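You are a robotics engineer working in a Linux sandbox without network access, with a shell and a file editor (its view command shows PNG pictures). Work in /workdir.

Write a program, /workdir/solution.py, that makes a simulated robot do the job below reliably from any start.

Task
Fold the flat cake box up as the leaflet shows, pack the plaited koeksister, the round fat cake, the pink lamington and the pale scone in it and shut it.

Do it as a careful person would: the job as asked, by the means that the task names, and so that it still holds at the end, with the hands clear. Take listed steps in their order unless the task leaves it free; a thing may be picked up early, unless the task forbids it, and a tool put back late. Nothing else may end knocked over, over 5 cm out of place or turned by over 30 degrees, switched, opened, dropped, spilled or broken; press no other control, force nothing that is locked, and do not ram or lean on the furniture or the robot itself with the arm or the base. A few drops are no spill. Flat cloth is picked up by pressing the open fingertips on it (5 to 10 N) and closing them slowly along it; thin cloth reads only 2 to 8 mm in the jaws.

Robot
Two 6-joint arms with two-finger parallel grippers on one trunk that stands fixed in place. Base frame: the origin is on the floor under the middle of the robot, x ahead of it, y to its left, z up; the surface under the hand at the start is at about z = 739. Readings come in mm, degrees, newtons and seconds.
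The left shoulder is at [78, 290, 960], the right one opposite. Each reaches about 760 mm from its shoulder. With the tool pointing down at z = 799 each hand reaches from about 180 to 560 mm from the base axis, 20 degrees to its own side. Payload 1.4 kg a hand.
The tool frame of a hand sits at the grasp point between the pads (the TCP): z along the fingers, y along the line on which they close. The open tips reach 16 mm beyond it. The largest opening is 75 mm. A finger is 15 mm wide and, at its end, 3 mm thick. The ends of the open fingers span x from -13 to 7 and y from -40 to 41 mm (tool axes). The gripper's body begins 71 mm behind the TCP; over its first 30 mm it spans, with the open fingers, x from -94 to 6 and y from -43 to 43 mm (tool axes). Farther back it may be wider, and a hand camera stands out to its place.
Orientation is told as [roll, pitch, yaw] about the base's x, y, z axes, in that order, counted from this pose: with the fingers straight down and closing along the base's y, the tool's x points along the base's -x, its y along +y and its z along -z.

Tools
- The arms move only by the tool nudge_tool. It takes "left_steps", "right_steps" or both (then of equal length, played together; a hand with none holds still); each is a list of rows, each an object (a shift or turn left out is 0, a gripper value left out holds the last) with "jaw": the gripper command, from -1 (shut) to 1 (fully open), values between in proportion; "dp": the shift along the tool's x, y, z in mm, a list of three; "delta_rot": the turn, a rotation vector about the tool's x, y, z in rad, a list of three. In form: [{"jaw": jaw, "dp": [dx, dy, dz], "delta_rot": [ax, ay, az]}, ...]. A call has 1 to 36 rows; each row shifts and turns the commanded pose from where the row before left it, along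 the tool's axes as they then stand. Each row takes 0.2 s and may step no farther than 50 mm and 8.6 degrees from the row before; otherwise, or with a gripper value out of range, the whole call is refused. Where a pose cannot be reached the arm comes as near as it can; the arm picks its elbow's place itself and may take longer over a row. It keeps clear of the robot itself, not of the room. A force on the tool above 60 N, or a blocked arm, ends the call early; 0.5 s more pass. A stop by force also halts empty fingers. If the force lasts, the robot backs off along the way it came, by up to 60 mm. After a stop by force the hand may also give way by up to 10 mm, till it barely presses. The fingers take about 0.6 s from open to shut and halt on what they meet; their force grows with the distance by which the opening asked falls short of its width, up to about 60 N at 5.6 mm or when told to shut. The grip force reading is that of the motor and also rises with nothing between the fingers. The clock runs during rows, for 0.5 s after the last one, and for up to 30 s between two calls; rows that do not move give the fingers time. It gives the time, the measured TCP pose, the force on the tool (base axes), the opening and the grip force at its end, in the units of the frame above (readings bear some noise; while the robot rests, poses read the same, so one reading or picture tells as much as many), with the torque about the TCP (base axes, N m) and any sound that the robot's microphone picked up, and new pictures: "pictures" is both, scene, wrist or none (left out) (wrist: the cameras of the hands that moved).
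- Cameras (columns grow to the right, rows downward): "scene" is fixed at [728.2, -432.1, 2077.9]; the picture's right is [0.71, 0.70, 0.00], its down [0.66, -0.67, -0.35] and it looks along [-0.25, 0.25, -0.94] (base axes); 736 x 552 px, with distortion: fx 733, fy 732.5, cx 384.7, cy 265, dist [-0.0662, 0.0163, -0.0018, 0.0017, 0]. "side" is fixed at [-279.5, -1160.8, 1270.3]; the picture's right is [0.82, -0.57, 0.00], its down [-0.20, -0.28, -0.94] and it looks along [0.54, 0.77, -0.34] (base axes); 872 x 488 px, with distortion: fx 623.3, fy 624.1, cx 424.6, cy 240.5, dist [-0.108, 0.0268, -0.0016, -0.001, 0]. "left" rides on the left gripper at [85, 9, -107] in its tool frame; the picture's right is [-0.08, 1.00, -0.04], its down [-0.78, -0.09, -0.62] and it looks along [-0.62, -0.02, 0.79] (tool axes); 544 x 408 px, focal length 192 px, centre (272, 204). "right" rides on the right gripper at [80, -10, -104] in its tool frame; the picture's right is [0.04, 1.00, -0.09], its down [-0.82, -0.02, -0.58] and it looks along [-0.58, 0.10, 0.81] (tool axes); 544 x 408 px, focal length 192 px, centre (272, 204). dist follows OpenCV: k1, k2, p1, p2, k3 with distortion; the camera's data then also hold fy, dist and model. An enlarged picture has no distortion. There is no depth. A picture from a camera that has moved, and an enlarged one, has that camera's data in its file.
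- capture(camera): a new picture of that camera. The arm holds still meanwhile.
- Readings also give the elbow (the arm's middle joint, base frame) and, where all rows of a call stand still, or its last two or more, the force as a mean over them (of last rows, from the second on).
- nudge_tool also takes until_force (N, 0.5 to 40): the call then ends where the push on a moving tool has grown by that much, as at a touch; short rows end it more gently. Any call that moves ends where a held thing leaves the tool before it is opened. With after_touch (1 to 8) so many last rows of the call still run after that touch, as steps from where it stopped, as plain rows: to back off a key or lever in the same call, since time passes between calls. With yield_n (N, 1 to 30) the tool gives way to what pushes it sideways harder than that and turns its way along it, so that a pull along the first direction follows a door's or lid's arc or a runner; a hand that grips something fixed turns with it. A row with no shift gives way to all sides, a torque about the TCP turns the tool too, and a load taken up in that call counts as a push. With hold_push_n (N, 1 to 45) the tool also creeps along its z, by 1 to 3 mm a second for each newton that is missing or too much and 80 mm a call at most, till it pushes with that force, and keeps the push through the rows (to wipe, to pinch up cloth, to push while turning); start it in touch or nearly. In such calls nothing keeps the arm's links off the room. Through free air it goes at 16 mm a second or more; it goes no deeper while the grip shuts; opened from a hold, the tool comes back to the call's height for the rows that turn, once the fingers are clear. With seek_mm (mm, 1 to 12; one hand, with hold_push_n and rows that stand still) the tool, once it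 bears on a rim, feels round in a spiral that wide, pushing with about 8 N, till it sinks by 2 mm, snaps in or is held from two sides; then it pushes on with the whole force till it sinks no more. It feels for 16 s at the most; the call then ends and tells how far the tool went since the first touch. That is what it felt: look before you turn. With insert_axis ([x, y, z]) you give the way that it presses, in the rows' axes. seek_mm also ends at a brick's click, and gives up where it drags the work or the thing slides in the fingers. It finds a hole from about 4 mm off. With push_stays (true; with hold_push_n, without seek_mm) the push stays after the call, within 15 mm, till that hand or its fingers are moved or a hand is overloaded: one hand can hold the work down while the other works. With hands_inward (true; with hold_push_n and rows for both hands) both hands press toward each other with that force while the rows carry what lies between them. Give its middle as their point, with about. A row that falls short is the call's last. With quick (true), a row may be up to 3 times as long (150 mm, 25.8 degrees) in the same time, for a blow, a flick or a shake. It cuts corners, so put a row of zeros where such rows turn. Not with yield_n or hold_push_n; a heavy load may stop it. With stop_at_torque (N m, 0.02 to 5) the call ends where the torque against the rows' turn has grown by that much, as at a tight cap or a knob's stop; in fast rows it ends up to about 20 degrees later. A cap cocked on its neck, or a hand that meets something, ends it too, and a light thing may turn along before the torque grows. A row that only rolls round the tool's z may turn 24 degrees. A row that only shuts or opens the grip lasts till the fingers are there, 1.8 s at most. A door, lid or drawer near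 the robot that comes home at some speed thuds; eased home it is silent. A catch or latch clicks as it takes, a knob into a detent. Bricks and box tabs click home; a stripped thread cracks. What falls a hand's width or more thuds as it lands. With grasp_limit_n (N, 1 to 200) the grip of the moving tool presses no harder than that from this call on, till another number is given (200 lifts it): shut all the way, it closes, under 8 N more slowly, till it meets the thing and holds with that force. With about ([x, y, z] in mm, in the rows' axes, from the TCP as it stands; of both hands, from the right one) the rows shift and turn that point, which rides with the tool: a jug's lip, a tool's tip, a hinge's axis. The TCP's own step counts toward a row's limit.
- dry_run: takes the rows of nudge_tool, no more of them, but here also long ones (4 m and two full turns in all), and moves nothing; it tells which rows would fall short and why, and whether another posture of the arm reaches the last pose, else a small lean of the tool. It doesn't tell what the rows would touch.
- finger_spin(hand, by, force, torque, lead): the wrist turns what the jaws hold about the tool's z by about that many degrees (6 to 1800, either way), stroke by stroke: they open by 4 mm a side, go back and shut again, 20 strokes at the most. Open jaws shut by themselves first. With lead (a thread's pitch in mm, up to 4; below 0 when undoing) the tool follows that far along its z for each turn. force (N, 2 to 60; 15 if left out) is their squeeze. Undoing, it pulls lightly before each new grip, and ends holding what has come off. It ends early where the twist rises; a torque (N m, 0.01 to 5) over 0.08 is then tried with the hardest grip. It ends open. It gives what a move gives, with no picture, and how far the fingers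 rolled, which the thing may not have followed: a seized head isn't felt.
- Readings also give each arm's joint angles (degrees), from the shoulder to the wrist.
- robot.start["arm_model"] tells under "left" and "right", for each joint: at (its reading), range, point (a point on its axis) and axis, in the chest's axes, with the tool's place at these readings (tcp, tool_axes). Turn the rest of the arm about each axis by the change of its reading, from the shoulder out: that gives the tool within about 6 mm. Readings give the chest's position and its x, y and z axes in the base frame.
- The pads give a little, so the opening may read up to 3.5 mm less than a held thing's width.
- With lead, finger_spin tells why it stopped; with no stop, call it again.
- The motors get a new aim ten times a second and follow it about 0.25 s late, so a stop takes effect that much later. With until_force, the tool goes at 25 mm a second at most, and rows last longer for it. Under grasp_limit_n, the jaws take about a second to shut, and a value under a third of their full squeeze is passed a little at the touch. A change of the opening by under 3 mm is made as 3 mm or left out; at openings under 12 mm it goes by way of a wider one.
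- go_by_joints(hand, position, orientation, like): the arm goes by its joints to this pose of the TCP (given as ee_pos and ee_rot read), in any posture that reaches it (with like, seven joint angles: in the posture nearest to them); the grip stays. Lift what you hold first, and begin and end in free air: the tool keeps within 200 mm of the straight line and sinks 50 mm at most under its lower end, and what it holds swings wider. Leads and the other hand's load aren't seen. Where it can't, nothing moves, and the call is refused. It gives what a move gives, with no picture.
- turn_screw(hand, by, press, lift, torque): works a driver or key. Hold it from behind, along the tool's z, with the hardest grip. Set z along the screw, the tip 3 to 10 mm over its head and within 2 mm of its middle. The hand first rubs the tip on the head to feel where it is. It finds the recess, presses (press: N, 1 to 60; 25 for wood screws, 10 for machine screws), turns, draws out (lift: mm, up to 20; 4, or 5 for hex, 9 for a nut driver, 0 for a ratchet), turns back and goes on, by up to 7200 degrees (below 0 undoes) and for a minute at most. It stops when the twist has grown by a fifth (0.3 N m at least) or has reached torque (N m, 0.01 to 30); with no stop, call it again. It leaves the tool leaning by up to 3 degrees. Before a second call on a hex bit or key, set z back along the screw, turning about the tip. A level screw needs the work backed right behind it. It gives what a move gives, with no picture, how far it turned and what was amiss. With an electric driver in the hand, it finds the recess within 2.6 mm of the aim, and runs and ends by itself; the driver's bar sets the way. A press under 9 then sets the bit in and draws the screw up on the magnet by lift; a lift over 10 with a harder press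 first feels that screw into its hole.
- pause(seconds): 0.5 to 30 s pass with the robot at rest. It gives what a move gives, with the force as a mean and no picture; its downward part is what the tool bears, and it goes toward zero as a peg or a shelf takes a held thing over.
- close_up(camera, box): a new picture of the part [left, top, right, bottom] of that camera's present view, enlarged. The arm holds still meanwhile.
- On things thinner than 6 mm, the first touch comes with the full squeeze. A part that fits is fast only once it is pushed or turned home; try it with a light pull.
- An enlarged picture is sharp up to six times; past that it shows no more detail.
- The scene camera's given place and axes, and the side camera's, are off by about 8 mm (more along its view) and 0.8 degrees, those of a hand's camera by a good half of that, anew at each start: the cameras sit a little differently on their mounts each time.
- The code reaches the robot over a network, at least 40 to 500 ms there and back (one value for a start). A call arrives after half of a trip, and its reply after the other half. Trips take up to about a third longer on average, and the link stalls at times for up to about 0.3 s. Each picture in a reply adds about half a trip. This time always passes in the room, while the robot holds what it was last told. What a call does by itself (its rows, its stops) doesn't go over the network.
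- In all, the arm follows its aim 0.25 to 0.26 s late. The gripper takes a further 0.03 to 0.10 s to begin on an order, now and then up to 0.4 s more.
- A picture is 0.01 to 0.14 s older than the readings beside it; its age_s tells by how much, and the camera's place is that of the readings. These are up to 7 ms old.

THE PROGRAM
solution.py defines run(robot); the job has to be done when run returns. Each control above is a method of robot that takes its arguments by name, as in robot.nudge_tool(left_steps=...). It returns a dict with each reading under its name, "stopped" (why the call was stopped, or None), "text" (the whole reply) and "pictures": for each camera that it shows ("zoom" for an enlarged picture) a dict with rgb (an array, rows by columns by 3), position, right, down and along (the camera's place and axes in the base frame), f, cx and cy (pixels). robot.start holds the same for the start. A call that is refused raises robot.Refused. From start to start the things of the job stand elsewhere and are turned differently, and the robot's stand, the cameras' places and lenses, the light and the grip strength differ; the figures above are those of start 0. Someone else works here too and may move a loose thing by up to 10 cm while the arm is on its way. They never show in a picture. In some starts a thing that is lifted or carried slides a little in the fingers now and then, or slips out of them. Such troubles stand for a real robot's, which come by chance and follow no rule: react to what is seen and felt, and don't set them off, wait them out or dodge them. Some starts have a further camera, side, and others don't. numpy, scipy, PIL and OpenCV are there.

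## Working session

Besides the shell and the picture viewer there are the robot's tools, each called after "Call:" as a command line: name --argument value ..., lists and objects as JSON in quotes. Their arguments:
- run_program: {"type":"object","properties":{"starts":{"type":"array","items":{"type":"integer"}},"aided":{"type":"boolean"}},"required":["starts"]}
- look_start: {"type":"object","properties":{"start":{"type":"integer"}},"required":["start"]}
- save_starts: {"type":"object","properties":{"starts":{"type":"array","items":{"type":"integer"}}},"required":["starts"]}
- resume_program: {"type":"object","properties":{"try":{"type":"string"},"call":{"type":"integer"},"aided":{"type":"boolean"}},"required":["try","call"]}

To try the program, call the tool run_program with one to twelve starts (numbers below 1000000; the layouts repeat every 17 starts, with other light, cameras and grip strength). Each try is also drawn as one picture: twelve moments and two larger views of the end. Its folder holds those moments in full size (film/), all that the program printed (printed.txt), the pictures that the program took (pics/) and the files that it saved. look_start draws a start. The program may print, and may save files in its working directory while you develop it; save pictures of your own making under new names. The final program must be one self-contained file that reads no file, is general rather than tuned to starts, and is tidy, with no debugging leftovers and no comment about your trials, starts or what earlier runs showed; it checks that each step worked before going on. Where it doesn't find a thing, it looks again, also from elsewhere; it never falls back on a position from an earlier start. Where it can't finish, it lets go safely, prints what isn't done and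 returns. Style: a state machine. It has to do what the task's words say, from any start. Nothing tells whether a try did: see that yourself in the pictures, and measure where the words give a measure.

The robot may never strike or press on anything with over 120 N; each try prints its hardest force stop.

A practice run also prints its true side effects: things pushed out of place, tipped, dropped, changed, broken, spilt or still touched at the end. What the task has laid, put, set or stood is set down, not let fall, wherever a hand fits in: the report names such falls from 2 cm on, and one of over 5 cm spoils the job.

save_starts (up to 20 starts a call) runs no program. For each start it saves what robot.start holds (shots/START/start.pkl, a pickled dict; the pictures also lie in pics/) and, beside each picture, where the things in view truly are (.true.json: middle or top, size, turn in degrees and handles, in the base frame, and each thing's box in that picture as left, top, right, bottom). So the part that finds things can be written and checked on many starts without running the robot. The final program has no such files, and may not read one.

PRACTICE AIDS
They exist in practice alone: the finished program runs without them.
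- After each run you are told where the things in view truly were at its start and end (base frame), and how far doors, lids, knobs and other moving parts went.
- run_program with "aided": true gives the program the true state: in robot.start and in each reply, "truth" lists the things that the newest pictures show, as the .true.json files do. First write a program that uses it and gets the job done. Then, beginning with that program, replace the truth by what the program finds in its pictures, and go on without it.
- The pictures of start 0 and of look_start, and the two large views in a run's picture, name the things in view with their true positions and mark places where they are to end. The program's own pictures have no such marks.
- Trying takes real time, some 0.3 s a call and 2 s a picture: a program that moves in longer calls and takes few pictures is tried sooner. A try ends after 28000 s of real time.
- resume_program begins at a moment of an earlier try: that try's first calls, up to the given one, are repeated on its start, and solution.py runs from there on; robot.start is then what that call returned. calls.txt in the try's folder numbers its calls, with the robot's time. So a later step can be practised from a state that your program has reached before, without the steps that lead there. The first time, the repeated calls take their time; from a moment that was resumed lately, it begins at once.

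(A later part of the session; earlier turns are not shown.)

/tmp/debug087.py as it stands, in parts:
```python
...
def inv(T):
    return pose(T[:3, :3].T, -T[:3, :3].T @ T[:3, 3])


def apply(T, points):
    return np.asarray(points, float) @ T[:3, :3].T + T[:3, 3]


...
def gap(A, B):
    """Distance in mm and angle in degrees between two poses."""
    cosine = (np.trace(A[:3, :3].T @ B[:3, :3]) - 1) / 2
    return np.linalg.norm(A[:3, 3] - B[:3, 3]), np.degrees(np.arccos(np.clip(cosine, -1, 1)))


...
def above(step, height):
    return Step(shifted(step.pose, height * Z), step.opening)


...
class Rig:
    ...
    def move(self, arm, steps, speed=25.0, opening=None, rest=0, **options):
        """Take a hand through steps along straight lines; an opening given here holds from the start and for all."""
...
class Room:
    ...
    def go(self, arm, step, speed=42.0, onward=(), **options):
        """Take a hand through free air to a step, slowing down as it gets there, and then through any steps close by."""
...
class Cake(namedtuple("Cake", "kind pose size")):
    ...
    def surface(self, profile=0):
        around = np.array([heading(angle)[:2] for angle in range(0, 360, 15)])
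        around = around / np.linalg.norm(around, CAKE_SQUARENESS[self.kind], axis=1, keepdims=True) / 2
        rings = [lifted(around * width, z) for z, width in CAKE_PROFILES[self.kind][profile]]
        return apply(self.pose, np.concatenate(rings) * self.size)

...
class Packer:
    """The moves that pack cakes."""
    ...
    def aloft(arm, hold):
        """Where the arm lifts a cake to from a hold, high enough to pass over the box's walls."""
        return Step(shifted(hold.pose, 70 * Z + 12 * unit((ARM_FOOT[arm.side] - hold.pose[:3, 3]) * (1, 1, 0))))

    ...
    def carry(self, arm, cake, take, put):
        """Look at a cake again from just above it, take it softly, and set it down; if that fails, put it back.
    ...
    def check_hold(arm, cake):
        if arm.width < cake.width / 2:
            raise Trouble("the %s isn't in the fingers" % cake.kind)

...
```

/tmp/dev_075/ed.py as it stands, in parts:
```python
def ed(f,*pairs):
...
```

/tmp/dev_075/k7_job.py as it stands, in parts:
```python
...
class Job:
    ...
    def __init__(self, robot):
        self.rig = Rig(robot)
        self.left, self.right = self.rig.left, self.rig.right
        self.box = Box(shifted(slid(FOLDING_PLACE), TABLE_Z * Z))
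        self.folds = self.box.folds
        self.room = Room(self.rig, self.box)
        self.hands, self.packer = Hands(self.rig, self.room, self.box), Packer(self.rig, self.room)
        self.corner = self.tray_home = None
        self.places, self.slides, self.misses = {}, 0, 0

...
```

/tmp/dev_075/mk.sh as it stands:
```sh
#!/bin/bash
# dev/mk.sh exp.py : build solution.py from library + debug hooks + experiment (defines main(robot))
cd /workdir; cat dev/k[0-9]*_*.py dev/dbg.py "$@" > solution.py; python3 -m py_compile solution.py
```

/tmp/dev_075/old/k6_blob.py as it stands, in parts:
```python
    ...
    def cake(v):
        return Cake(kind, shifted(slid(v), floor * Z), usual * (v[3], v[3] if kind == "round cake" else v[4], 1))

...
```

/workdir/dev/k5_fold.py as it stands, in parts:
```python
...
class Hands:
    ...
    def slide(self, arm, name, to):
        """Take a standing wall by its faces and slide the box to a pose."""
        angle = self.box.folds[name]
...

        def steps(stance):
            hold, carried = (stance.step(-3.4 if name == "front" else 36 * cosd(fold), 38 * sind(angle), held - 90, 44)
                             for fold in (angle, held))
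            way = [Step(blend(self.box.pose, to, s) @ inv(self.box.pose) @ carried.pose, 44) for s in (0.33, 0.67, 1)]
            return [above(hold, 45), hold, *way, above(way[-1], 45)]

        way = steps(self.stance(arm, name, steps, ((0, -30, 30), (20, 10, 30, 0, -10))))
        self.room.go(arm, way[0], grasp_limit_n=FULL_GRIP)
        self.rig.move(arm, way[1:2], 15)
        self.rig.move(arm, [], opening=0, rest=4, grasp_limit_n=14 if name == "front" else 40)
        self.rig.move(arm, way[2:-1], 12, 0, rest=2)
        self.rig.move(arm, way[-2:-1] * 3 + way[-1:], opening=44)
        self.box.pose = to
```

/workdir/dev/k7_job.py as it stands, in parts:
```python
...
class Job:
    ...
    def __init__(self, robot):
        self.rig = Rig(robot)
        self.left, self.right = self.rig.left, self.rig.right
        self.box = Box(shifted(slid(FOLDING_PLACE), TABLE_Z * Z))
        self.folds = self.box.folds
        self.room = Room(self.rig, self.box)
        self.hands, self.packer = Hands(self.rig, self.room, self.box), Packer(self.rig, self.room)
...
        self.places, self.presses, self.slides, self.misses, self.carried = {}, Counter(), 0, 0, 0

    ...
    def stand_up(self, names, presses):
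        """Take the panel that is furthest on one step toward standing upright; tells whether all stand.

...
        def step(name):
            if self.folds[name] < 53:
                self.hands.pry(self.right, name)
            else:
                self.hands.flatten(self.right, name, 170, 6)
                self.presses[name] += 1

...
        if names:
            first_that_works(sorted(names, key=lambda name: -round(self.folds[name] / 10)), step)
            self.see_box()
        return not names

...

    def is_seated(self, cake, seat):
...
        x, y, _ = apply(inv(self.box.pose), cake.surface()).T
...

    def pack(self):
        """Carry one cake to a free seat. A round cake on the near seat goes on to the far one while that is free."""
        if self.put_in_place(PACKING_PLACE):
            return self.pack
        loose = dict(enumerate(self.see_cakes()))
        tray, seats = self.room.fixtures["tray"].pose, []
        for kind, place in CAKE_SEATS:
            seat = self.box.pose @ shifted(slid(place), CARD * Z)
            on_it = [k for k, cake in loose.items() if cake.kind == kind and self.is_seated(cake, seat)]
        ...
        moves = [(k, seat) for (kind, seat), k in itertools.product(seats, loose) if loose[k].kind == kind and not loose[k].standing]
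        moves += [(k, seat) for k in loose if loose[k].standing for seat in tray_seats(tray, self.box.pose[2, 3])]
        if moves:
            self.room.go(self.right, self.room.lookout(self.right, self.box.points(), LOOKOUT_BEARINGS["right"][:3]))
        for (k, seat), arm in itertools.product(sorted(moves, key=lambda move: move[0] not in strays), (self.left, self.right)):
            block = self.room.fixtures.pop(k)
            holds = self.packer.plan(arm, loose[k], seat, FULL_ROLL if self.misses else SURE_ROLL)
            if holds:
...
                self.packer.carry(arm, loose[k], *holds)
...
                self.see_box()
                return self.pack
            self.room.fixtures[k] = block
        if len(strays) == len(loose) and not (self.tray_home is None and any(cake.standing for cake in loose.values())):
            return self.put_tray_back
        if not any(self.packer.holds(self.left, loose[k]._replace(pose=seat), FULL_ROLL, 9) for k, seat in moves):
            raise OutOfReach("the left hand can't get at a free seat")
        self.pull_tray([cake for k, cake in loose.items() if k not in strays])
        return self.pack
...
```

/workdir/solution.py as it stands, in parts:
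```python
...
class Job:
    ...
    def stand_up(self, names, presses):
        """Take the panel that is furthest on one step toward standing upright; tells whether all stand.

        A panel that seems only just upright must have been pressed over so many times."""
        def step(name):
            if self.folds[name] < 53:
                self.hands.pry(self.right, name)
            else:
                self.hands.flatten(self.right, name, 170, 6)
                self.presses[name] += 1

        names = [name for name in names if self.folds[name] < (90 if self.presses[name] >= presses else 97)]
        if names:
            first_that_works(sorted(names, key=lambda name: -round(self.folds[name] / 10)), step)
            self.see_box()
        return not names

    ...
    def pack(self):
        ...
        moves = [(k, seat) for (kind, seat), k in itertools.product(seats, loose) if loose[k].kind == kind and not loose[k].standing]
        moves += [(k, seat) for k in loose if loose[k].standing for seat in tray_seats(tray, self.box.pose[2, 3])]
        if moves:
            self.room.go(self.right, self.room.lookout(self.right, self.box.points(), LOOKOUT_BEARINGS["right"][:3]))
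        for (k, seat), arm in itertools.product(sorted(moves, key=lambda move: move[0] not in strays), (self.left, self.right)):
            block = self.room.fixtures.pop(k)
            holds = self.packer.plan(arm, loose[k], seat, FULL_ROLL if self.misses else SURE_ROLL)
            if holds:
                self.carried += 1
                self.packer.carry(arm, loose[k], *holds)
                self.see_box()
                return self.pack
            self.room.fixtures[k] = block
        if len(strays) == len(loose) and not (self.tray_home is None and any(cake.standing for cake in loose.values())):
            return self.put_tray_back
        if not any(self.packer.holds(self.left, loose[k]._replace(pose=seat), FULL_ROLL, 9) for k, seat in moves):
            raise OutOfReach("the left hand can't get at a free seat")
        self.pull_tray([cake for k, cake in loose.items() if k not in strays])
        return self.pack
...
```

```bash
cd /workdir; cat dev/k5_fold.py
```

```text
# ---------------------------------------------------------------- folding card

INNER, MIDDLE, OUTER = -1, 0, 1
PITCHES = (0, 10, -10, 20, 30)
# For each crease: the places along it, and the pitches of the hand, from which to choose.
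STANCES = {"near side": ((0, 25, -25), PITCHES), "far side": ((0, 25, -25), PITCHES), "flap": ((0, 25, -25), PITCHES),
           "near wing": ((-15, -30, 0), PITCHES), "far wing": ((15, 30, 0), PITCHES), "top": ((0,), (23,)),
           "inner": ((0, 25, -25), (20, 10, 30)), "front": ((0,), (23, 12, 0))}


class Stance:
    """How a hand stands at a crease. The frame has x along the crease, y toward the panel's edge, z up from the table."""

    def __init__(self, frame, back, pitch):
        self.frame, self.axes = frame, attitude(back, pitch)
        self.tip = TIP + 5.5 * np.clip(pitch / 5, -1, 1) * X

    def step(self, y, z, roll, width=0.0, finger=MIDDLE, inward=0.0, down=0.0):
        """One fingertip at (y, z), the hand leaning inward by roll, and pushing inward and down with so many newtons."""
        part = self.tip + finger * width / 2 * self.axes[1]
        return Step(self.frame @ placed(turn(X, roll) @ self.axes, (0, y, z), part), width,
                    self.frame[:3, :3] @ (0, -inward, -down), part)

    def place(self, arm, finger):
        """Where one of the arm's fingertips is now, as (y, z)."""
        return apply(inv(self.frame) @ arm.pose, self.tip + finger * arm.width / 2 * self.axes[1])[1:]


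def touch_down(hand):
    """The steps that bring a fingertip gently down on the card and press on it; hand(force) gives each."""
    return [above(hand(0), 5), *map(hand, (0, 0.1, 3, 20))]


class Hands:
    """The moves that fold card."""

    def __init__(self, rig, room, box):
        self.rig, self.room, self.box = rig, room, box
        self.slick, self.push, self.restraint = False, 7.0, Counter()

    def crease_frame(self, name, along=0.0):
        _, point, axis, outline = PANELS[name]
        middle = point + axis * (along + axis[:2] @ ((outline.min(0) + outline.max(0)) / 2 - point[:2]))
        return self.box.pose @ pose(np.array([axis, cross(Z, axis), Z]).T, middle * (1, 1, 0))

    def edge(self, name):
        """How far out from its crease, and how high above it, a panel's free edge is."""
        last = {"top": "inner", "front": "top"}.get(name, name)
        _, point, axis, outline = PANELS[last]
        corner = outline[np.argmax(outline @ cross(Z, axis)[:2])]
        return apply(inv(self.crease_frame(name)) @ self.box.frames()[last], (*corner, CARD / 2))[1:] - (0, CARD / 2)

    def slope(self, name):
        return bearing(self.edge(name))

    def expect(self, name, angle):
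        self.box.folds.update({"top": 0.35 * angle, "inner": 0.65 * angle} if name == "top" else {name: angle})

    def stance(self, arm, name, steps, choices=None, moving=None):
        """The easiest way for the arm to stand at a crease and take steps(stance)."""
        (places, pitches, backs), best = (*(choices or STANCES[name]), (180, 0))[:3], (-np.inf, None)
        for (k, along), (m, pitch), back in itertools.product(enumerate(places), enumerate(pitches), backs):
            if best[0] < 14 - 1.5 * (k + m):
                stance = Stance(self.crease_frame(name, along), back, pitch)
                ease = self.room.ease(arm, steps(stance), moving or [n for n in PANELS if name in lineage(n)])
                best = max(best, (min(ease, 14) - 1.5 * (k + m) - 100 * (ease < 0), stance), key=lambda pair: pair[0])
        if best[0] < -50:
            raise OutOfReach("the %s hand can't get at the %s" % (arm.side, name))
        self.box.touched.append(name)
        log('stance',name,best[0],apply(inv(self.box.pose),best[1].frame[:3,3]),best[1].axes[:,0]*10)
        return best[1]

    def note_slide(self, arm, stance, name, inside):
        """Gives how far inside a crease the standing fingertip has got; where the box slid along, the arm holds back more next time."""
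        now = -stance.place(arm, INNER)[0]
        self.restraint[name] = np.clip(self.restraint[name] + (now - inside - 12) / 10, 0, 7)
        log('  slid',now-inside)
        return now

    def pry(self, arm, name, most=None):
        """Stand one fingertip on the card behind a crease, pinch the panel's edge with the other, and lever it up, if
        need be to a given angle at most. An edge that has slipped is taken with the fingertip's whole width, and by turns
        pinched harder, or, as slick pads need it, pinched less and pushed by the arm for as long as the box stays put."""
        reach, height = self.edge(name)
        slipped = self.box.touched.count(name) if height < 6 else 0
        self.slick |= slipped > 1
        squeeze, push = (22, 3) if slipped % 2 else (11, self.push) if self.slick else (16 if height < 6 else 12, 3)
        top = 27.0 if slipped and name == "top" else 38.0
        inside = np.clip(67 - reach, 11, 16 if height < 6 else 45)
        wide = min(FULL_OPENING, inside + reach + 8)
        lean = -np.degrees(1.5 * CARD / (wide - 8))

        def hand(stance, width, roll, down=0.0, inward=0.0):
            return stance.step(-inside, 0 if down else CARD, roll, width, INNER, inward, down)

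        def inward(roll):
            return (np.interp(roll, (22, 34), (push, 3))
                    - np.interp(roll, (12, 38), (0, self.restraint[name] + 2 * name.startswith("near"))))

        stance = self.stance(arm, name, lambda s: [above(hand(s, wide, lean), height + 22), hand(s, wide, lean, 24),
                                                   hand(s, reach, top - 6, 22)], slipped and (STANCES[name][0], (0,)))
        top = min(top, top + arm.joints(hand(stance, reach, top, 22))[1] / 1.5)
        press = max([24] + [down for down in (28, 33) if height < 14 and self.room.ease(arm, [hand(stance, wide, lean, down)], PANELS) > 0])
        shut = inside * cosd(top) + np.hypot(reach, height) * cosd(most - top) if most else 0
        way = [(15, 70), (13, 40), (1, 20)] if name == "front" else [(0, height + 25)]
        way = [stance.step(out - inside, z, lean, wide, INNER) for out, z in way]
        self.room.go(arm, way[0], grasp_limit_n=FULL_GRIP)
        self.rig.move(arm, way[1:] + touch_down(lambda down: hand(stance, wide, lean, down)), 20, rest=1)
        for _ in range(6):
            width = arm.width
            self.rig.move(arm, [hand(stance, width - 8, lean, *((press, push) if push > 3 else (21,)))], 20, shut, 3, grasp_limit_n=squeeze)
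            if width - arm.width < 0.5 or arm.grip > 0.6 * squeeze:
                break
        slow = np.r_[np.arange(lean, 4, 0.5 if height < 6 else 2), np.arange(4, 20, 1.2)] if height < 14 else [4]
        rolls, width = np.r_[slow, np.arange(top, slow[-1], -3.5)[::-1]], arm.width
        for part in np.split(rolls, np.searchsorted(rolls, (0, 6) if push > 3 else ())):
            self.rig.move(arm, [hand(stance, width - inside * roll / 55, roll, np.interp(roll, (14, 38), (press, 22)), inward(roll))
                                for roll in part], 30, shut)
            if push > 3 and -stance.place(arm, INNER)[0] > inside + 16:
                push, self.push = 3, (push + 3) / 2
                log('  push',self.push)
        self.rig.wait(3)
        inside = self.note_slide(arm, stance, name, inside)
        top += min(0, arm.joints(hand(stance, arm.width, top))[1])
        self.rig.move(arm, [hand(stance, arm.width + more, top - 1, 16 - more / 2) for more in (4, 8, 13)]
                      + [hand(stance, width, roll, 8) for width, roll in np.linspace((arm.width + 13, top), (FULL_OPENING, 20), 6)[1:]]
                      + [hand(stance, FULL_OPENING, 15), above(hand(stance, FULL_OPENING, 5), height + 32)], 20)
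        self.expect(name, 24 + 0.85 * np.degrees(np.arctan2(height, reach)))

    def take(self, arm, name, later):
        """Take a raised panel by its faces, in a stance that allows the later steps; gives that and the panel's angle."""
        reach, height = self.edge(name)
        now, length = np.degrees(np.arctan2(height, reach)), np.hypot(reach, height)
        first = min(max(now - 90, -22), now - 56)
        spread = length * sind(90 + first - now)

        def astride(stance):
            return [stance.step(reach + 11, height + 16, first / 3, reach + 18, OUTER),
                    stance.step(reach + 10, height - 6, first * 0.7, (reach + spread) / 2 + 18, OUTER),
                    stance.step(reach + 8 + (height - 4) * sind(first), max(4, 14 + spread * sind(first)), first, spread + 17, OUTER)]

        stance = self.stance(arm, name, lambda s: astride(s) + later(s))
        self.room.go(arm, astride(stance)[0], grasp_limit_n=FULL_GRIP)
        self.rig.move(arm, astride(stance)[1:], 15)
        self.rig.move(arm, [stance.step(-16 * sind(first), CARD / 2 + 16 * cosd(first), first)], 6, 0, 4, grasp_limit_n=40)
        return stance, first + 90

    def crease_inner(self, arm, angle=128.0):
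        """Take the raised inner wall by its faces, and fold it over while its crease is pressed on the table."""
        def hand(stance, fold, down=0.0):
            return stance.step(16 * cosd(fold), CARD / 2 + 16 * sind(fold), fold - 90, down=down)

        stance, now = self.take(arm, "inner", lambda s: [hand(s, 68, 16), hand(s, angle - 4, 16)])
        self.rig.move(arm, [hand(stance, fold, 16) for fold in np.linspace(now, angle, 12)], 20, rest=1)
        self.rig.wait(4)
        self.rig.move(arm, [hand(stance, fold, 16) for fold in np.linspace(angle, 80, 6)] + [hand(stance, 80)], 20)
        self.rig.move(arm, [hand(stance, 80)] * 3 + [withdrawn(hand(stance, 80), 55)], opening=40)
        self.box.folds.update(top=8.0, inner=0.57 * angle)

    def flatten(self, arm, name, angle, hold=0):
        """Stand one fingertip on the card, and push a standing panel over toward it with the other."""
        reach, height = self.edge(name)
        inside, top = min(67 - reach, 1.12 * np.hypot(reach, height)), 35.0
        first = np.clip(np.degrees(np.arctan2(height, reach)) - 65, -2, 15)

        def hand(stance, width, roll, down=0.0, inward=0.0):
            return stance.step(-inside, 0 if down else CARD, roll, width, INNER, inward, down)

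        def pushed(stance, fold):
            roll = np.clip(fold - 72, first, top)
            slant = 90 + roll - fold
            touch = np.hypot(reach, height) * sind(slant) if slant > 0 else inside * sind(roll) * np.tan(np.radians(slant))
            return hand(stance, min(FULL_OPENING, inside * cosd(roll) + touch + 1.5), roll, 24, roll / 9 - self.restraint[name])

        stance = self.stance(arm, name, lambda s: [above(hand(s, FULL_OPENING, first), 62), hand(s, 20, top - 7, 24)])
        top = min(top, top + arm.joints(pushed(stance, angle))[1] / 1.5)
        self.room.go(arm, above(hand(stance, FULL_OPENING, first), height + 14), grasp_limit_n=FULL_GRIP)
        self.rig.move(arm, touch_down(lambda down: hand(stance, FULL_OPENING, first, down)), 20)
        folds = np.arange(angle, np.degrees(np.arctan2(height, reach)) - 10, -7)[::-1]
        for part in np.array_split(folds, 3):
            self.rig.move(arm, [pushed(stance, fold) for fold in part], 30, grasp_limit_n=15)
        if hold:
            self.rig.wait(hold)
        inside = self.note_slide(arm, stance, name, inside)
        self.rig.move(arm, [hand(stance, width, top - 3, 12) for width in np.linspace(arm.width, FULL_OPENING, 4)[1:]]
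                      + [hand(stance, FULL_OPENING, 18, 4), hand(stance, FULL_OPENING, 12), above(hand(stance, FULL_OPENING, 8), 62)], 20)
        self.expect(name, 0.57 * angle)

    def swing_ear(self, arm, name, angle, hold=0):
        """Take a standing ear by its faces and turn it in, while the other hand keeps the box from turning along."""
        side, _, _, outline = PANELS[name]
        corner = np.sign(outline[0])
        sense, now = corner[0] * corner[1], self.box.folds[name]
        hinge = self.box.pose @ pose(turn(PANELS[side][2], min(self.box.folds[side] - 90, -1)), np.r_[corner * (SIDE_X, EAR_Y), 0])

        def hand(fold, yaw=None):
            axes = attitude(180 + sense * ((fold if yaw is None else yaw) - 90))
            return Step(hinge @ placed(axes, 39 * heading(90 * corner[1] + sense * fold) + 34 * Z), 50)

        last = 0.59 * angle
        first = next((fold for fold in np.arange(max(now, -15), 90, 5) if arm.joints(hand(fold))[1] > 4), now)
        unpin = self.pin(self.rig.other(arm), (52, 174), [(188, 0, 50)], 2 * SHUT)
        self.room.go(arm, above(hand(now, yaw=first), 34), grasp_limit_n=FULL_GRIP)
        self.rig.move(arm, [hand(now, yaw=first), hand(first)])
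        self.rig.move(arm, [], opening=0, rest=4, grasp_limit_n=45)
        for part in np.array_split(np.linspace(first, angle, 21), 3):
            self.rig.move(arm, [above(hand(fold), -3) for fold in part], opening=0)
        self.rig.wait(hold)
        self.rig.move(arm, [above(hand(fold), -3) for fold in np.linspace(angle, last, 9)[1:]], opening=0)
        self.rig.move(arm, [hand(last)] * 3 + [above(hand(last), 34)], opening=36)
        self.expect(name, 0.58 * angle)
        self.rig.move(self.rig.other(arm), unpin, 15)

    def tuck(self, arm):
        """Push the front wall upright with one fingertip and the inner wall down with the other, and shut the jaws on the
        doubled wall; gives the steps that hold it upright, let it go and leave it."""
        def scoop(stance, front, off=2.5, back=0.0):
            y, z = turn(Z, front)[:2, :2] @ (38, -off) + back * heading(32)[:2]
            return stance.step(y, z, np.interp(front, (50, 90), (-58, -50)), FULL_OPENING, OUTER)

        now = self.box.folds["front"]
        stance = self.stance(arm, "front", lambda s: [scoop(s, now, 10, 32), scoop(s, 90), s.step(-3.4, 22, 0, 9), s.step(8, 80, -20, 50)],
                             ((-50, -40), (37, 30, 22)))
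        self.room.go(arm, scoop(stance, now, 10, 32), grasp_limit_n=FULL_GRIP)
        self.rig.guide(arm, [scoop(stance, now, 10, 16), scoop(stance, now, 9)]
                       + [scoop(stance, front) for front in (*np.linspace(now, 94, 5)[1:], 94)]
                       + [stance.step(*row, OUTER) for row in ((-1, 40, -50, 52), (0, 34, -44, 46), (1, 27, -35, 42),
                                                               (1.5, 21, -24, 37), (1.5, 18, -16, 29))], 44)
        self.rig.move(arm, [stance.step(-7, 18, -9, down=6)], 4, rest=3, grasp_limit_n=12)
        z = stance.place(arm, MIDDLE)[1]
        if arm.width > 35 or z > 38:
            raise Trouble("the inner wall doesn't go down")
        return [stance.step(-3.4, z, 0), stance.step(-3.4, z, 0, 50), stance.step(8, 80, -20, 50)]

    def press_ridge(self, arm, look):
        """Press on the doubled wall's ridge till both tabs click into their slots. The other hand holds the wall by turns
        loosely, which lets the top crease give, and snugly, which keeps the tabs over the slots."""
        def steps(angles, x):
            tip = TIP + SHUT / 2 * np.sign(angles[2]) * Y
            step = Step(self.box.pose @ placed(attitude(*angles), (x, WALL_Y - 3.5, HEIGHT + 1), tip), SHUT)
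            return [above(step, height) for height in (30, 16, 9, 4, 0)] + [step._replace(force=-down * Z) for down in (10, 18, 24, 29)]

        def hold(opening, rest=4):
            self.rig.move(holder, [], opening=opening, rest=rest)

        def press():
            self.rig.guide(arm, way[2:5])
            with contextlib.suppress(GaveWay):
                for step in way[5:]:
                    self.rig.move(arm, [step], 10, rest=3)
                    if self.rig.clicks >= clicks + 2 or apply(inv(self.box.pose) @ arm.pose, TIP)[2] < HEIGHT - 10:
                        break
                hold(loose, 10)
            self.rig.move(arm, [Step(arm.pose), way[1]], 15, SHUT)

        holder, clicks = self.rig.other(arm), self.rig.clicks
        loose, thickness = min(holder.width + 8, 17.5), min(holder.width, 9.2)
        hold(loose)
        self.rig.move(holder, [], rest=2, grasp_limit_n=FULL_GRIP)
        look()
        attitudes = (-120, 12, -15), (-130, 16, -28), (-140, 16, -34), (110, -12, 0), (125, -12, 0)
        way = max(itertools.starmap(steps, itertools.product(attitudes, (45, 62))),
                  key=lambda way: min(10, self.room.ease(arm, way[::4], PANELS)))
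        log('ridge',self.room.ease(arm, way[::4], PANELS),apply(inv(self.box.pose)@way[4].pose,TIP),way[0].pose[:3,0]*10)
        self.room.go(arm, way[0], grasp_limit_n=FULL_GRIP)
        self.rig.move(arm, way[1:2], 10)
        for opening in (loose, *(thickness + more for more in (0.4, -0.4, 1.0, 0))):
            hold(opening)
            press()
            if self.rig.clicks >= clicks + 2:
                break
        self.rig.move(arm, way[:1])
        return self.rig.clicks > clicks

    def pin(self, arm, point, attitudes, opening=FULL_OPENING):
        """Hold the box on the table by pressing the fingertips on flat card; gives the steps that let it go again."""
        def steps(angles):
            step = Step(self.box.pose @ placed(attitude(*angles), (*point, CARD), TIP + 5.5 * X), opening, -14 * Z)
            return [withdrawn(above(step, 8), 72), above(step, 8), above(step, -1), step]

        way = max(map(steps, attitudes), key=lambda way: self.room.ease(arm, way))
        log('pin',self.room.ease(arm, way))
        self.room.go(arm, way[0], grasp_limit_n=FULL_GRIP)
        self.rig.move(arm, way[1:], 15)
        return way[2::-1]

    def roll_in(self, tucker, presser, look):
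        """Roll the inner wall over the ears and lock it; look() sees where that has shifted the box to."""
        unpin = self.pin(presser, (30, -36), itertools.product((-90,), (28, 22, 32)), 40)
        upright, loose, away = self.tuck(tucker)
        self.rig.move(presser, unpin, 15)
        self.rig.move(tucker, [upright], 6, rest=2, grasp_limit_n=30)
        self.rig.guide(tucker, [upright] * 2)
        self.box.folds.update(front=90.0, top=55.0, inner=120.0)
        locked = self.press_ridge(presser, look)
        self.box.folds.update(zip(("front", "top", "inner"), (90.0, 86.0, 94.0) if locked else (52.0, 33.0, 87.0)))
        self.rig.move(tucker, [loose] * 3 + [away])

    def on_lid(self, crease, panel, along, off, **folds):
        """The place (y, z) by a crease of a point that is so far along a panel of the lid, and off its outer face."""
        frame = inv(self.crease_frame(crease)) @ self.box.pose @ panel_poses({**self.box.folds, **folds})[panel]
        return apply(frame, (0, PANELS[panel][1][1] - along, -off))[1:]

    def raise_lid(self, arm, crease=112.0, angle=78.0):
        """Take the raised flap by its faces, crease it, and swing the lid and the back wall up by it."""
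        def hand(stance, swing, flap, down=0.0):
            return stance.step(*self.on_lid("flap", "flap", 16, -CARD / 2, back=swing, flap=flap), swing + flap - 90, down=down)

        stance, now = self.take(arm, "flap", lambda s: [hand(s, 0, crease), hand(s, angle, 52)])
        self.rig.move(arm, [hand(stance, 0, flap, 4) for flap in np.linspace(now, crease, 6)], 20, rest=1)
        self.rig.wait(4)
        self.rig.move(arm, [hand(stance, 0, flap) for flap in np.linspace(crease, 66, 5)], 20)
        for part in np.array_split(np.linspace(0, angle, 12), 3):
            self.rig.move(arm, [hand(stance, swing, max(52, 64 - swing)) for swing in part])
        self.rig.wait(4)
        last = 0.52 * angle
        self.rig.move(arm, [hand(stance, swing, 56) for swing in np.linspace(angle, last, 6)])
        self.rig.move(arm, [hand(stance, last, 62)] * 3 + [withdrawn(hand(stance, last, 62), 50)], opening=50)
        self.box.folds.update(back=28.0, flap=57.0)

    def pin_front(self, arm):
        """Hold the box on the table, clear of the flap's way: one fingertip finds the doubled wall's face, the other presses
        on its ridge. Gives the steps that let it go again."""
        def hand(stance, y, z, down=0.0):
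            return stance.step(y, HEIGHT + z, -68, 18, INNER, down=down)

        way = (25, 16), (4, 10), (-7, 10), (-7, CARD), (-7, CARD, 8)
        stance = self.stance(arm, "front", lambda s: [hand(s, *place) for place in way], ((0,), (20, 10, 30)))
        self.room.go(arm, hand(stance, *way[0]), grasp_limit_n=FULL_GRIP)
        self.rig.guide(arm, [hand(stance, *place) for place in way[1:3]])
        self.rig.move(arm, [hand(stance, *place) for place in way[3:]], 10)
        if stance.place(arm, INNER)[1] < HEIGHT - 7:
            raise Trouble("the fingertip isn't on the front wall")
        return [hand(stance, *place) for place in ((-7, CARD), (-2, 10), (40, 15))]

    def lid_fork(self, stance, lid, along=68, back=90, off=0.0):
        """The step with one fingertip behind the back wall and the other on the lid."""
        low = self.on_lid("back", "back", 34.5, -CARD / 2, back=back)
        y, z = self.on_lid("back", "lid", along, 0, back=back, lid=lid) - low
        return stance.step(low[0] + off, low[1], -min(76, bearing((-y, z))), FULL_OPENING, OUTER)

    def lower_lid(self, arm, angle=68.0):
        """Push the lid up with one fingertip and the back wall upright with the other, and only then roll the lid down."""
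        def push(stance, back, lid, along, width=SHUT, off=0.0):
            back, lid = np.maximum(now, (back, lid))
            return stance.step(*self.on_lid("back", "lid", along, off, back=back, lid=lid), -66, width, INNER)

        def steps(stance):
            if now[1] < 25:
                way = [withdrawn(push(stance, 0, 0, 105, off=22), 45), push(stance, 0, 0, 105, off=22)] + [push(stance, *row) for row in (
                    (0, 0, 100), (50, 3, 95), (60, 15, 88, 40), (65, 30, 78, 75), (72, 40, 68, 75), (82, 36, 62, 75))]
            else:
                way = ([fork(stance, first, back=58, off=off) for off in (55, 35, 22, 10)]
                       + [fork(stance, first, back=back) for back in (58, 66, 74, 82)])
            return way + [fork(stance, lid) for lid in (*np.linspace(first, angle, 6), angle)]

        fork = functools.partial(self.lid_fork, along=62)
        now = self.box.folds["back"], self.box.folds["lid"]
        first = np.clip(now[1] - 4, 32, 48)
        stance = self.stance(arm, "back", lambda s: steps(s)[1::2], ((0,), (30, 20, 40)))
        way = steps(stance)
        self.room.go(arm, way[0], grasp_limit_n=FULL_GRIP)
        self.rig.move(arm, way[1:2], 20)
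        self.rig.guide(arm, way[2:], 45)
        self.box.folds.update(back=89.0, lid=angle - 3)
        return stance

    def roll_lid(self, arm, stance, lids):
        self.rig.guide(arm, [self.lid_fork(stance, lid) for lid in lids], 45)
        self.box.folds.update(back=89.0, lid=lids[-1], flap=180.0 - lids[-1])

    def press_home(self, arm, stance, now):
        """Roll the lid right down, hold it there for the creases to set, and leave it."""
        self.roll_lid(arm, stance, np.arange(93, now, -2.8)[::-1])
        self.rig.wait(4)
        self.rig.move(arm, [Step(shifted(arm.pose, up * (Z - 0.4 * self.box.pose[:3, 1]))) for up in (0, 5, 15, 40)], 12)

    def press_again(self, arm):
        """Press down a lid whose flap is in."""
        now = min(88, self.box.folds["back"] + self.box.folds["lid"] - 92)
        stance = self.stance(arm, "back", lambda s: [withdrawn(self.lid_fork(s, now), 50), self.lid_fork(s, 93)], ((0,), (30, 20, 40)))
        self.room.go(arm, withdrawn(self.lid_fork(stance, now), 50), grasp_limit_n=FULL_GRIP)
        self.rig.guide(arm, [withdrawn(self.lid_fork(stance, now), distance) for distance in (15, 5, 0)])
        self.press_home(arm, stance, now)

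    def tuck_flap(self, arm, slack):
        """Push the flap in with one fingertip and the lid down with the other, till the flap is behind the front wall; where it
        lands on that wall, push it in deeper. The lid can give way backward by slack. Gives the steps that leave it."""
        def fork(stance, y, z):
            return stance.step(y, z, -40, 32, OUTER)

        start = self.on_lid("front", "flap", 27, 0)
        stance = self.stance(arm, "front", lambda s: [fork(s, *start + (20, 24)), fork(s, -20, 58)], ((0,), (20, 30, 40)), PANELS)
        self.room.go(arm, fork(stance, *start + (20, 24)), grasp_limit_n=FULL_GRIP)
        way = [start + (5, 6), *np.linspace(start, (-18 - slack, 87), 5)[1:-1]]
        with contextlib.suppress(Trouble):
            for y in np.array([-18, -24, -30]) - slack:
                self.rig.guide(arm, [fork(stance, *place) for place in (*way, (y, 87), (y, 81), (y + 0.5, 73), (y + 2, 65), (y + 4, 58))], 45)
                if stance.place(arm, OUTER)[1] < 64.5:
                    return [fork(stance, *place) for place in ((y + 9, 58), (-3, 58), (5, 60), (35, 75))]
                way = [(y + 2, 75), (y, 87)]
        self.rig.move(arm, [fork(stance, *place) for place in (stance.place(arm, OUTER) + (5, 12), start + (5, 6), start + (35, 35))], 10)
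        raise Trouble("the flap doesn't go in")

    def drag(self, arm, to):
        """Press the fingertips on the bottom of a box with no standing wall, and draw it toward a pose."""
        by = (to - self.box.pose)[:3, 3]
        by *= min(1, 90 / np.linalg.norm(by))
        touch = self.pin(arm, (np.clip(by[0] - 25, -25, 50), 0), itertools.product((180, 210, 150), (30, 20, 40)))[0]
        self.rig.move(arm, [Step(shifted(touch.pose, by), force=5 * unit(by) - 14 * Z)], 8, rest=2)
        self.rig.move(arm, [Step(arm.pose), above(Step(arm.pose), 50)], 15)
        self.box.pose = shifted(self.box.pose, 0.7 * by)

    def slide(self, arm, name, to):
        """Take a standing wall by its faces and slide the box to a pose."""
        angle = self.box.folds[name]
        held = np.clip(angle, 85, 90)

        def steps(stance):
            hold, carried = (stance.step(-3.4 if name == "front" else 36 * cosd(fold), 38 * sind(angle), held - 90, 44)
                             for fold in (angle, held))
            way = [Step(blend(self.box.pose, to, s) @ inv(self.box.pose) @ carried.pose, 44) for s in (0.33, 0.67, 1)]
            return [above(hold, 45), hold, *way, above(way[-1], 45)]

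        way = steps(self.stance(arm, name, steps, ((0, -30, 30), (20, 10, 30, 0, -10))))
        self.room.go(arm, way[0], grasp_limit_n=FULL_GRIP)
        self.rig.move(arm, way[1:2], 15)
        self.rig.move(arm, [], opening=0, rest=4, grasp_limit_n=14 if name == "front" else 40)
        self.rig.move(arm, way[2:-1], 12, 0, rest=2)
        self.rig.move(arm, way[-2:-1] * 3 + way[-1:], opening=44)
        self.box.pose = to
```

```bash
cd /workdir; cat dev/ed.py; cat > /tmp/e1.py <<'E'
exec(open('dev/ed.py').read())
ed('k5','held = np.clip(angle, 85, 90)','held = np.clip(angle, 85, 96)')
ed('k7','''A panel that seems only just upright must have been pressed over so many times."""''',
 '''A panel that seems only just upright must have been pressed over so many times; after more, a little less will do."""''',
 '''(90 if self.presses[name] >= presses else 97)]''','''np.interp(self.presses[name] - presses, (-1, 0, 3), (97, 90, 86))]''',
 '''        self.corner = self.tray_home = None
''','''        self.corner = self.tray_home = self.aimed_at = None
''',
 ('    def is_seated','    def pack'),
 '''    def is_seated(self, cake, seat):
        """Whether a cake lies on a seat. Unless several were already put right, it must also have been set down there,
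        not have slipped onto it, and lie out of the way of the wings and the flap."""
        x, y, _ = apply(inv(self.box.pose), cake.surface()).T
        set_down = self.aimed_at is None or gap(self.box.pose @ self.aimed_at, seat)[0] > 1 or self.carried > 9
        clear = np.abs(x).max() < 73 and y.max() < 65 or self.carried > 7
        return gap(cake.pose, seat)[0] < 20 and not cake.standing and set_down and clear

''',
 '''                self.carried += 1
                self.packer.carry(arm, loose[k], *holds)
''','''                self.carried, self.aimed_at = self.carried + 1, inv(self.box.pose) @ seat
                self.packer.carry(arm, loose[k], *holds)
                self.aimed_at = None
''')
E
python3 /tmp/e1.py; sed -n '/def is_seated/,/def pack/p' dev/k7_job.py; cat dev/dbg.py; cat dev/res.py
```

```text
def ed(f,*pairs):
    import glob
    p=glob.glob(f'/workdir/dev/{f}*.py')[0];s=open(p).read()
    for a,b in zip(pairs[::2],pairs[1::2]):
        if isinstance(a,tuple): i=s.index(a[0]);a=s[i:s.index(a[1],i+1) if a[1] else len(s)]
        assert s.count(a)==1,(s.count(a),a)
        s=s.replace(a,b)
    open(p,'w').write(s)
    def is_seated(self, cake, seat):
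        """Whether a cake lies on a seat. Unless several were already put right, it must also have been set down there,
        not have slipped onto it, and lie out of the way of the wings and the flap."""
        x, y, _ = apply(inv(self.box.pose), cake.surface()).T
        set_down = self.aimed_at is None or gap(self.box.pose @ self.aimed_at, seat)[0] > 1 or self.carried > 9
        clear = np.abs(x).max() < 73 and y.max() < 65 or self.carried > 7
        return gap(cake.pose, seat)[0] < 20 and not cake.standing and set_down and clear

    def pack(self):

import pickle as _pk, io as _io, base64 as _b64, zlib as _zl, time as _tm
np.set_printoptions(suppress=True, linewidth=200, precision=1)
_LOG=[];_REC=[];_TRUTH={};_MARKS={};_N=[0];_CAMS={};_STATE=_STATES=_CASE=None
def log(*a):
    t=' '.join(f'{x:.1f}' if isinstance(x,float) else str(x) for x in a)
    if t.startswith('  ') and _LOG: _LOG[-1]+=t[1:]
    else: _LOG.append(t)
def flush():
    open('log.txt','w').write('\n'.join(_LOG)+'\n');_pk.dump(_REC,open('rec.pkl','wb'));_pk.dump(_MARKS,open('marks.pkl','wb'))
_SHORT={'front wall':'front','wall top':'top','inner wall':'inner','back wall':'back','lid':'lid','lid flap':'flap','right side':'near side','left side':'far side','right front ear':'near front ear','left front ear':'far front ear','right back ear':'near back ear','left back ear':'far back ear','right lid wing':'near wing','left lid wing':'far wing'}
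_AB={'near side':'nS','far side':'fS','near front ear':'nFE','far front ear':'fFE','near back ear':'nBE','far back ear':'fBE','front':'F','top':'T','inner':'I','back':'B','lid':'L','near wing':'nW','far wing':'fW','flap':'Fl'}
_call0=Rig.call
def true_box():
    b=_TRUTH['flat cake box'];return pose(turn(Z,b['yaw']-180),np.array(b['centre'])-[0,0,1.5])
def true_folds():
    f={v:_TRUTH['flat cake box '+k]['now'] for k,v in _SHORT.items() if 'flat cake box '+k in _TRUTH}
    if 'lid' in f and _TRUTH['flat cake box lid'].get('n',0)>_TRUTH.get('flat cake box back wall',{}).get('n',-1):
        p=apply(inv(true_box()),_TRUTH['flat cake box lid']['centre']);a=f['lid']
        f['back']=round(np.degrees(np.arctan2(p[2]-1.5,-81.5-p[1])-np.arctan2(76*sind(a),51.2+76*cosd(a))),1)
    return f
_SHOWN={}
def _call(self,tool,**kw):
    r=_call0(self,tool,**kw);_N[0]+=1
    tr={t['name']:dict(t,n=_N[0]) for t in (r.get('truth') or [])};_TRUTH.update(tr)
    _REC.append(dict(n=_N[0],t=r.get('t'),tool=tool,kw={k:v for k,v in kw.items() if 'steps' not in k},truth=dict(_TRUTH),fresh=list(tr),text=r['text'],arms={s:dict(q=a.q,aim=a.aim,lead=a.lead,pose=a.pose,mount=a.mount,force=a.force,width=a.width,errors=a.errors) for s,a in self.arms.items()}))
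    if tool not in('capture','close_up'):
        s=f"#{_N[0]} t{r['t']:.0f}"
        B=getattr(globals().get('job'),'W',np.eye(4))@true_box() if 'flat cake box' in _TRUTH else job.box.pose if getattr(globals().get('job'),'box',None) else np.eye(4)
        for h,a in self.arms.items():
            if h+'_steps' not in kw and a.grip>2 and a.width>3: s+=f" ({h[0]} w{a.width:.0f} g{a.grip:.0f})"
            if h+'_steps' in kw or kw.get('hand')==h: s+=f" {h[0]}{apply(inv(B)@a.pose,TIP).round().astype(int)} F{(a.force@B[:3,:3]).round().astype(int)} w{a.width:.0f}"+(f" g{a.grip:.0f}" if a.grip>1 else '')
        if 'flat cake box' in tr:
            b=tr['flat cake box'];u=f" |{b['centre'][0]:.0f},{b['centre'][1]:.0f} y{wrap(b['yaw']-180):.0f}"+(f" TILT{b['tilt']}" if b.get('tilt') else '')
            if _SHOWN.get('box')!=u: s+=u;_SHOWN['box']=u
        for k,v in true_folds().items():
            if abs(v-_SHOWN.get(k,0))>0.9: s+=f" {_AB[k]}{v:.0f}";_SHOWN[k]=v
        if r['stopped']: s+=' STOP:'+str(r['stopped'])[:60]
        for l in r['text'].split('\n'):
            if 'sound' in l or 'heard' in l or 'short' in l: s+=' !'+l[:80]
        log(' '.join(s.split()).replace('[ ','['))
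    return r
Rig.call=_call
def mark(label):
    class P(_pk.Pickler):
        def persistent_id(s,o):
            if o is job.rig.robot: return ('robot',)
            if o is job.rig.reply: return ('reply',)
            if isinstance(o,type) and o.__module__==__name__: return ('class',o.__name__)
            if isinstance(o,np.ndarray) and o.ndim==3 and o.size>100000: return ('zeros',o.shape)
    f=_io.BytesIO();P(f).dump((job,_TRUTH,_CAMS,_N[0]));_MARKS[label]=(_N[0],_b64.b64encode(_zl.compress(f.getvalue())).decode());log('==',label,_N[0],'cpu',_tm.process_time(),__import__('resource').getrusage(0).ru_maxrss>>10);flush()
def restore(robot):
    global job
    class U(_pk.Unpickler):
        def persistent_load(s,p): return robot if p[0]=='robot' else robot.start if p[0]=='reply' else globals()[p[1]] if p[0]=='class' else np.zeros(p[1],np.float32)
    job,t,c,_N[0]=U(_io.BytesIO(_zl.decompress(_b64.b64decode(_STATE)))).load();_TRUTH.update(t);_CAMS.update(c)
    for a in job.rig.arms.values():
        if 'left_ee_pos' in robot.start: a.note(robot.start)
def snap(cam='side',at=(0,0,30),size=420):
    v=_CAMS[cam];p=apply(true_box() if _TRUTH else job.box.pose,at);c=v.project(p);h=size/2*v.focal[0]/np.linalg.norm(p-v.pose[:3,3]);S=np.array(v.rgb.shape[1::-1]);d=h*S/S[0]
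    c=np.clip(c,d,S-d);return job.rig.look(cam,np.r_[c-d,c+d])
def run(robot):
    import traceback
    global _STATE,_CASE
    if _STATES: now=robot.pause(seconds=0.5)['t'];_CASE,_STATE=_STATES[min(_STATES,key=lambda t:abs(t-now))]
    try:
        if _STATE: restore(robot);_N[0]+=1;log('CASE',_CASE)
        else: _CAMS.update({k:View(v) for k,v in robot.start['pictures'].items()})
        _TRUTH.update({t['name']:t for t in (robot.start.get('truth') or [])})
        main(robot)
    except Exception: log(traceback.format_exc());print(traceback.format_exc()[-300:])
    finally:
        try: mark('end')
        finally: flush()
#!/usr/bin/env python3
# dev/res.py RUN:START label [RUN:START label ...] : append the states at these marks to solution.py (chosen by the start's time)
import sys,glob,pickle,os
S={}
for r,l in zip(sys.argv[1::2],sys.argv[2::2]):
    d=sorted(glob.glob('/workdir/runs/'+r.replace(':','_start')+'*'))[0];n,s=pickle.load(open(d+'/marks.pkl','rb'))[l]
    t=[x['t'] for x in pickle.load(open(d+'/rec.pkl','rb')) if x['n']<=n and x['t']][-1];S[t]=(r+' '+l,s);print(os.path.basename(d),n,t)
open('/workdir/solution.py','a').write(f'\n_STATES={S!r}\n')
```

```bash
cd /workdir; grep -n "held = \|aimed_at\|np.interp(self.presses" dev/k5_fold.py dev/k7_job.py; cat > dev/x8.py <<'E'
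_bring0=Packer.bring;_DROP=[0,None]
def _bring(self,arm,cake,hold):
    if _DROP[1] is None: _DROP[1]=[(1,4),(2,5),(3,5)][int(self.rig.reply['t']*10)%3]
    _DROP[0]+=1
    if _DROP[0] not in _DROP[1]: return _bring0(self,arm,cake,hold)
    self.check_hold(arm,cake);self.room.go(arm,self.aloft(arm,hold),24,[above(hold,58)])
    self.rig.move(arm,[],opening=min(75,arm.width+13),rest=4);self.rig.move(arm,[],opening=0,rest=4);print('TEST DROP',cake.kind)
    self.check_hold(arm,cake)
Packer.bring=_bring
E
dev/mk.sh dev/x5.py dev/x8.py
```

```text
dev/k5_fold.py:419:        held = np.clip(angle, 85, 96)
dev/k7_job.py:27:        self.corner = self.tray_home = self.aimed_at = None
dev/k7_job.py:189:        names = [name for name in names if self.folds[name] < np.interp(self.presses[name] - presses, (-1, 0, 3), (97, 90, 86))]
dev/k7_job.py:247:        set_down = self.aimed_at is None or gap(self.box.pose @ self.aimed_at, seat)[0] > 1 or self.carried > 9
dev/k7_job.py:273:                self.carried, self.aimed_at = self.carried + 1, inv(self.box.pose) @ seat
dev/k7_job.py:275:                self.aimed_at = None
```

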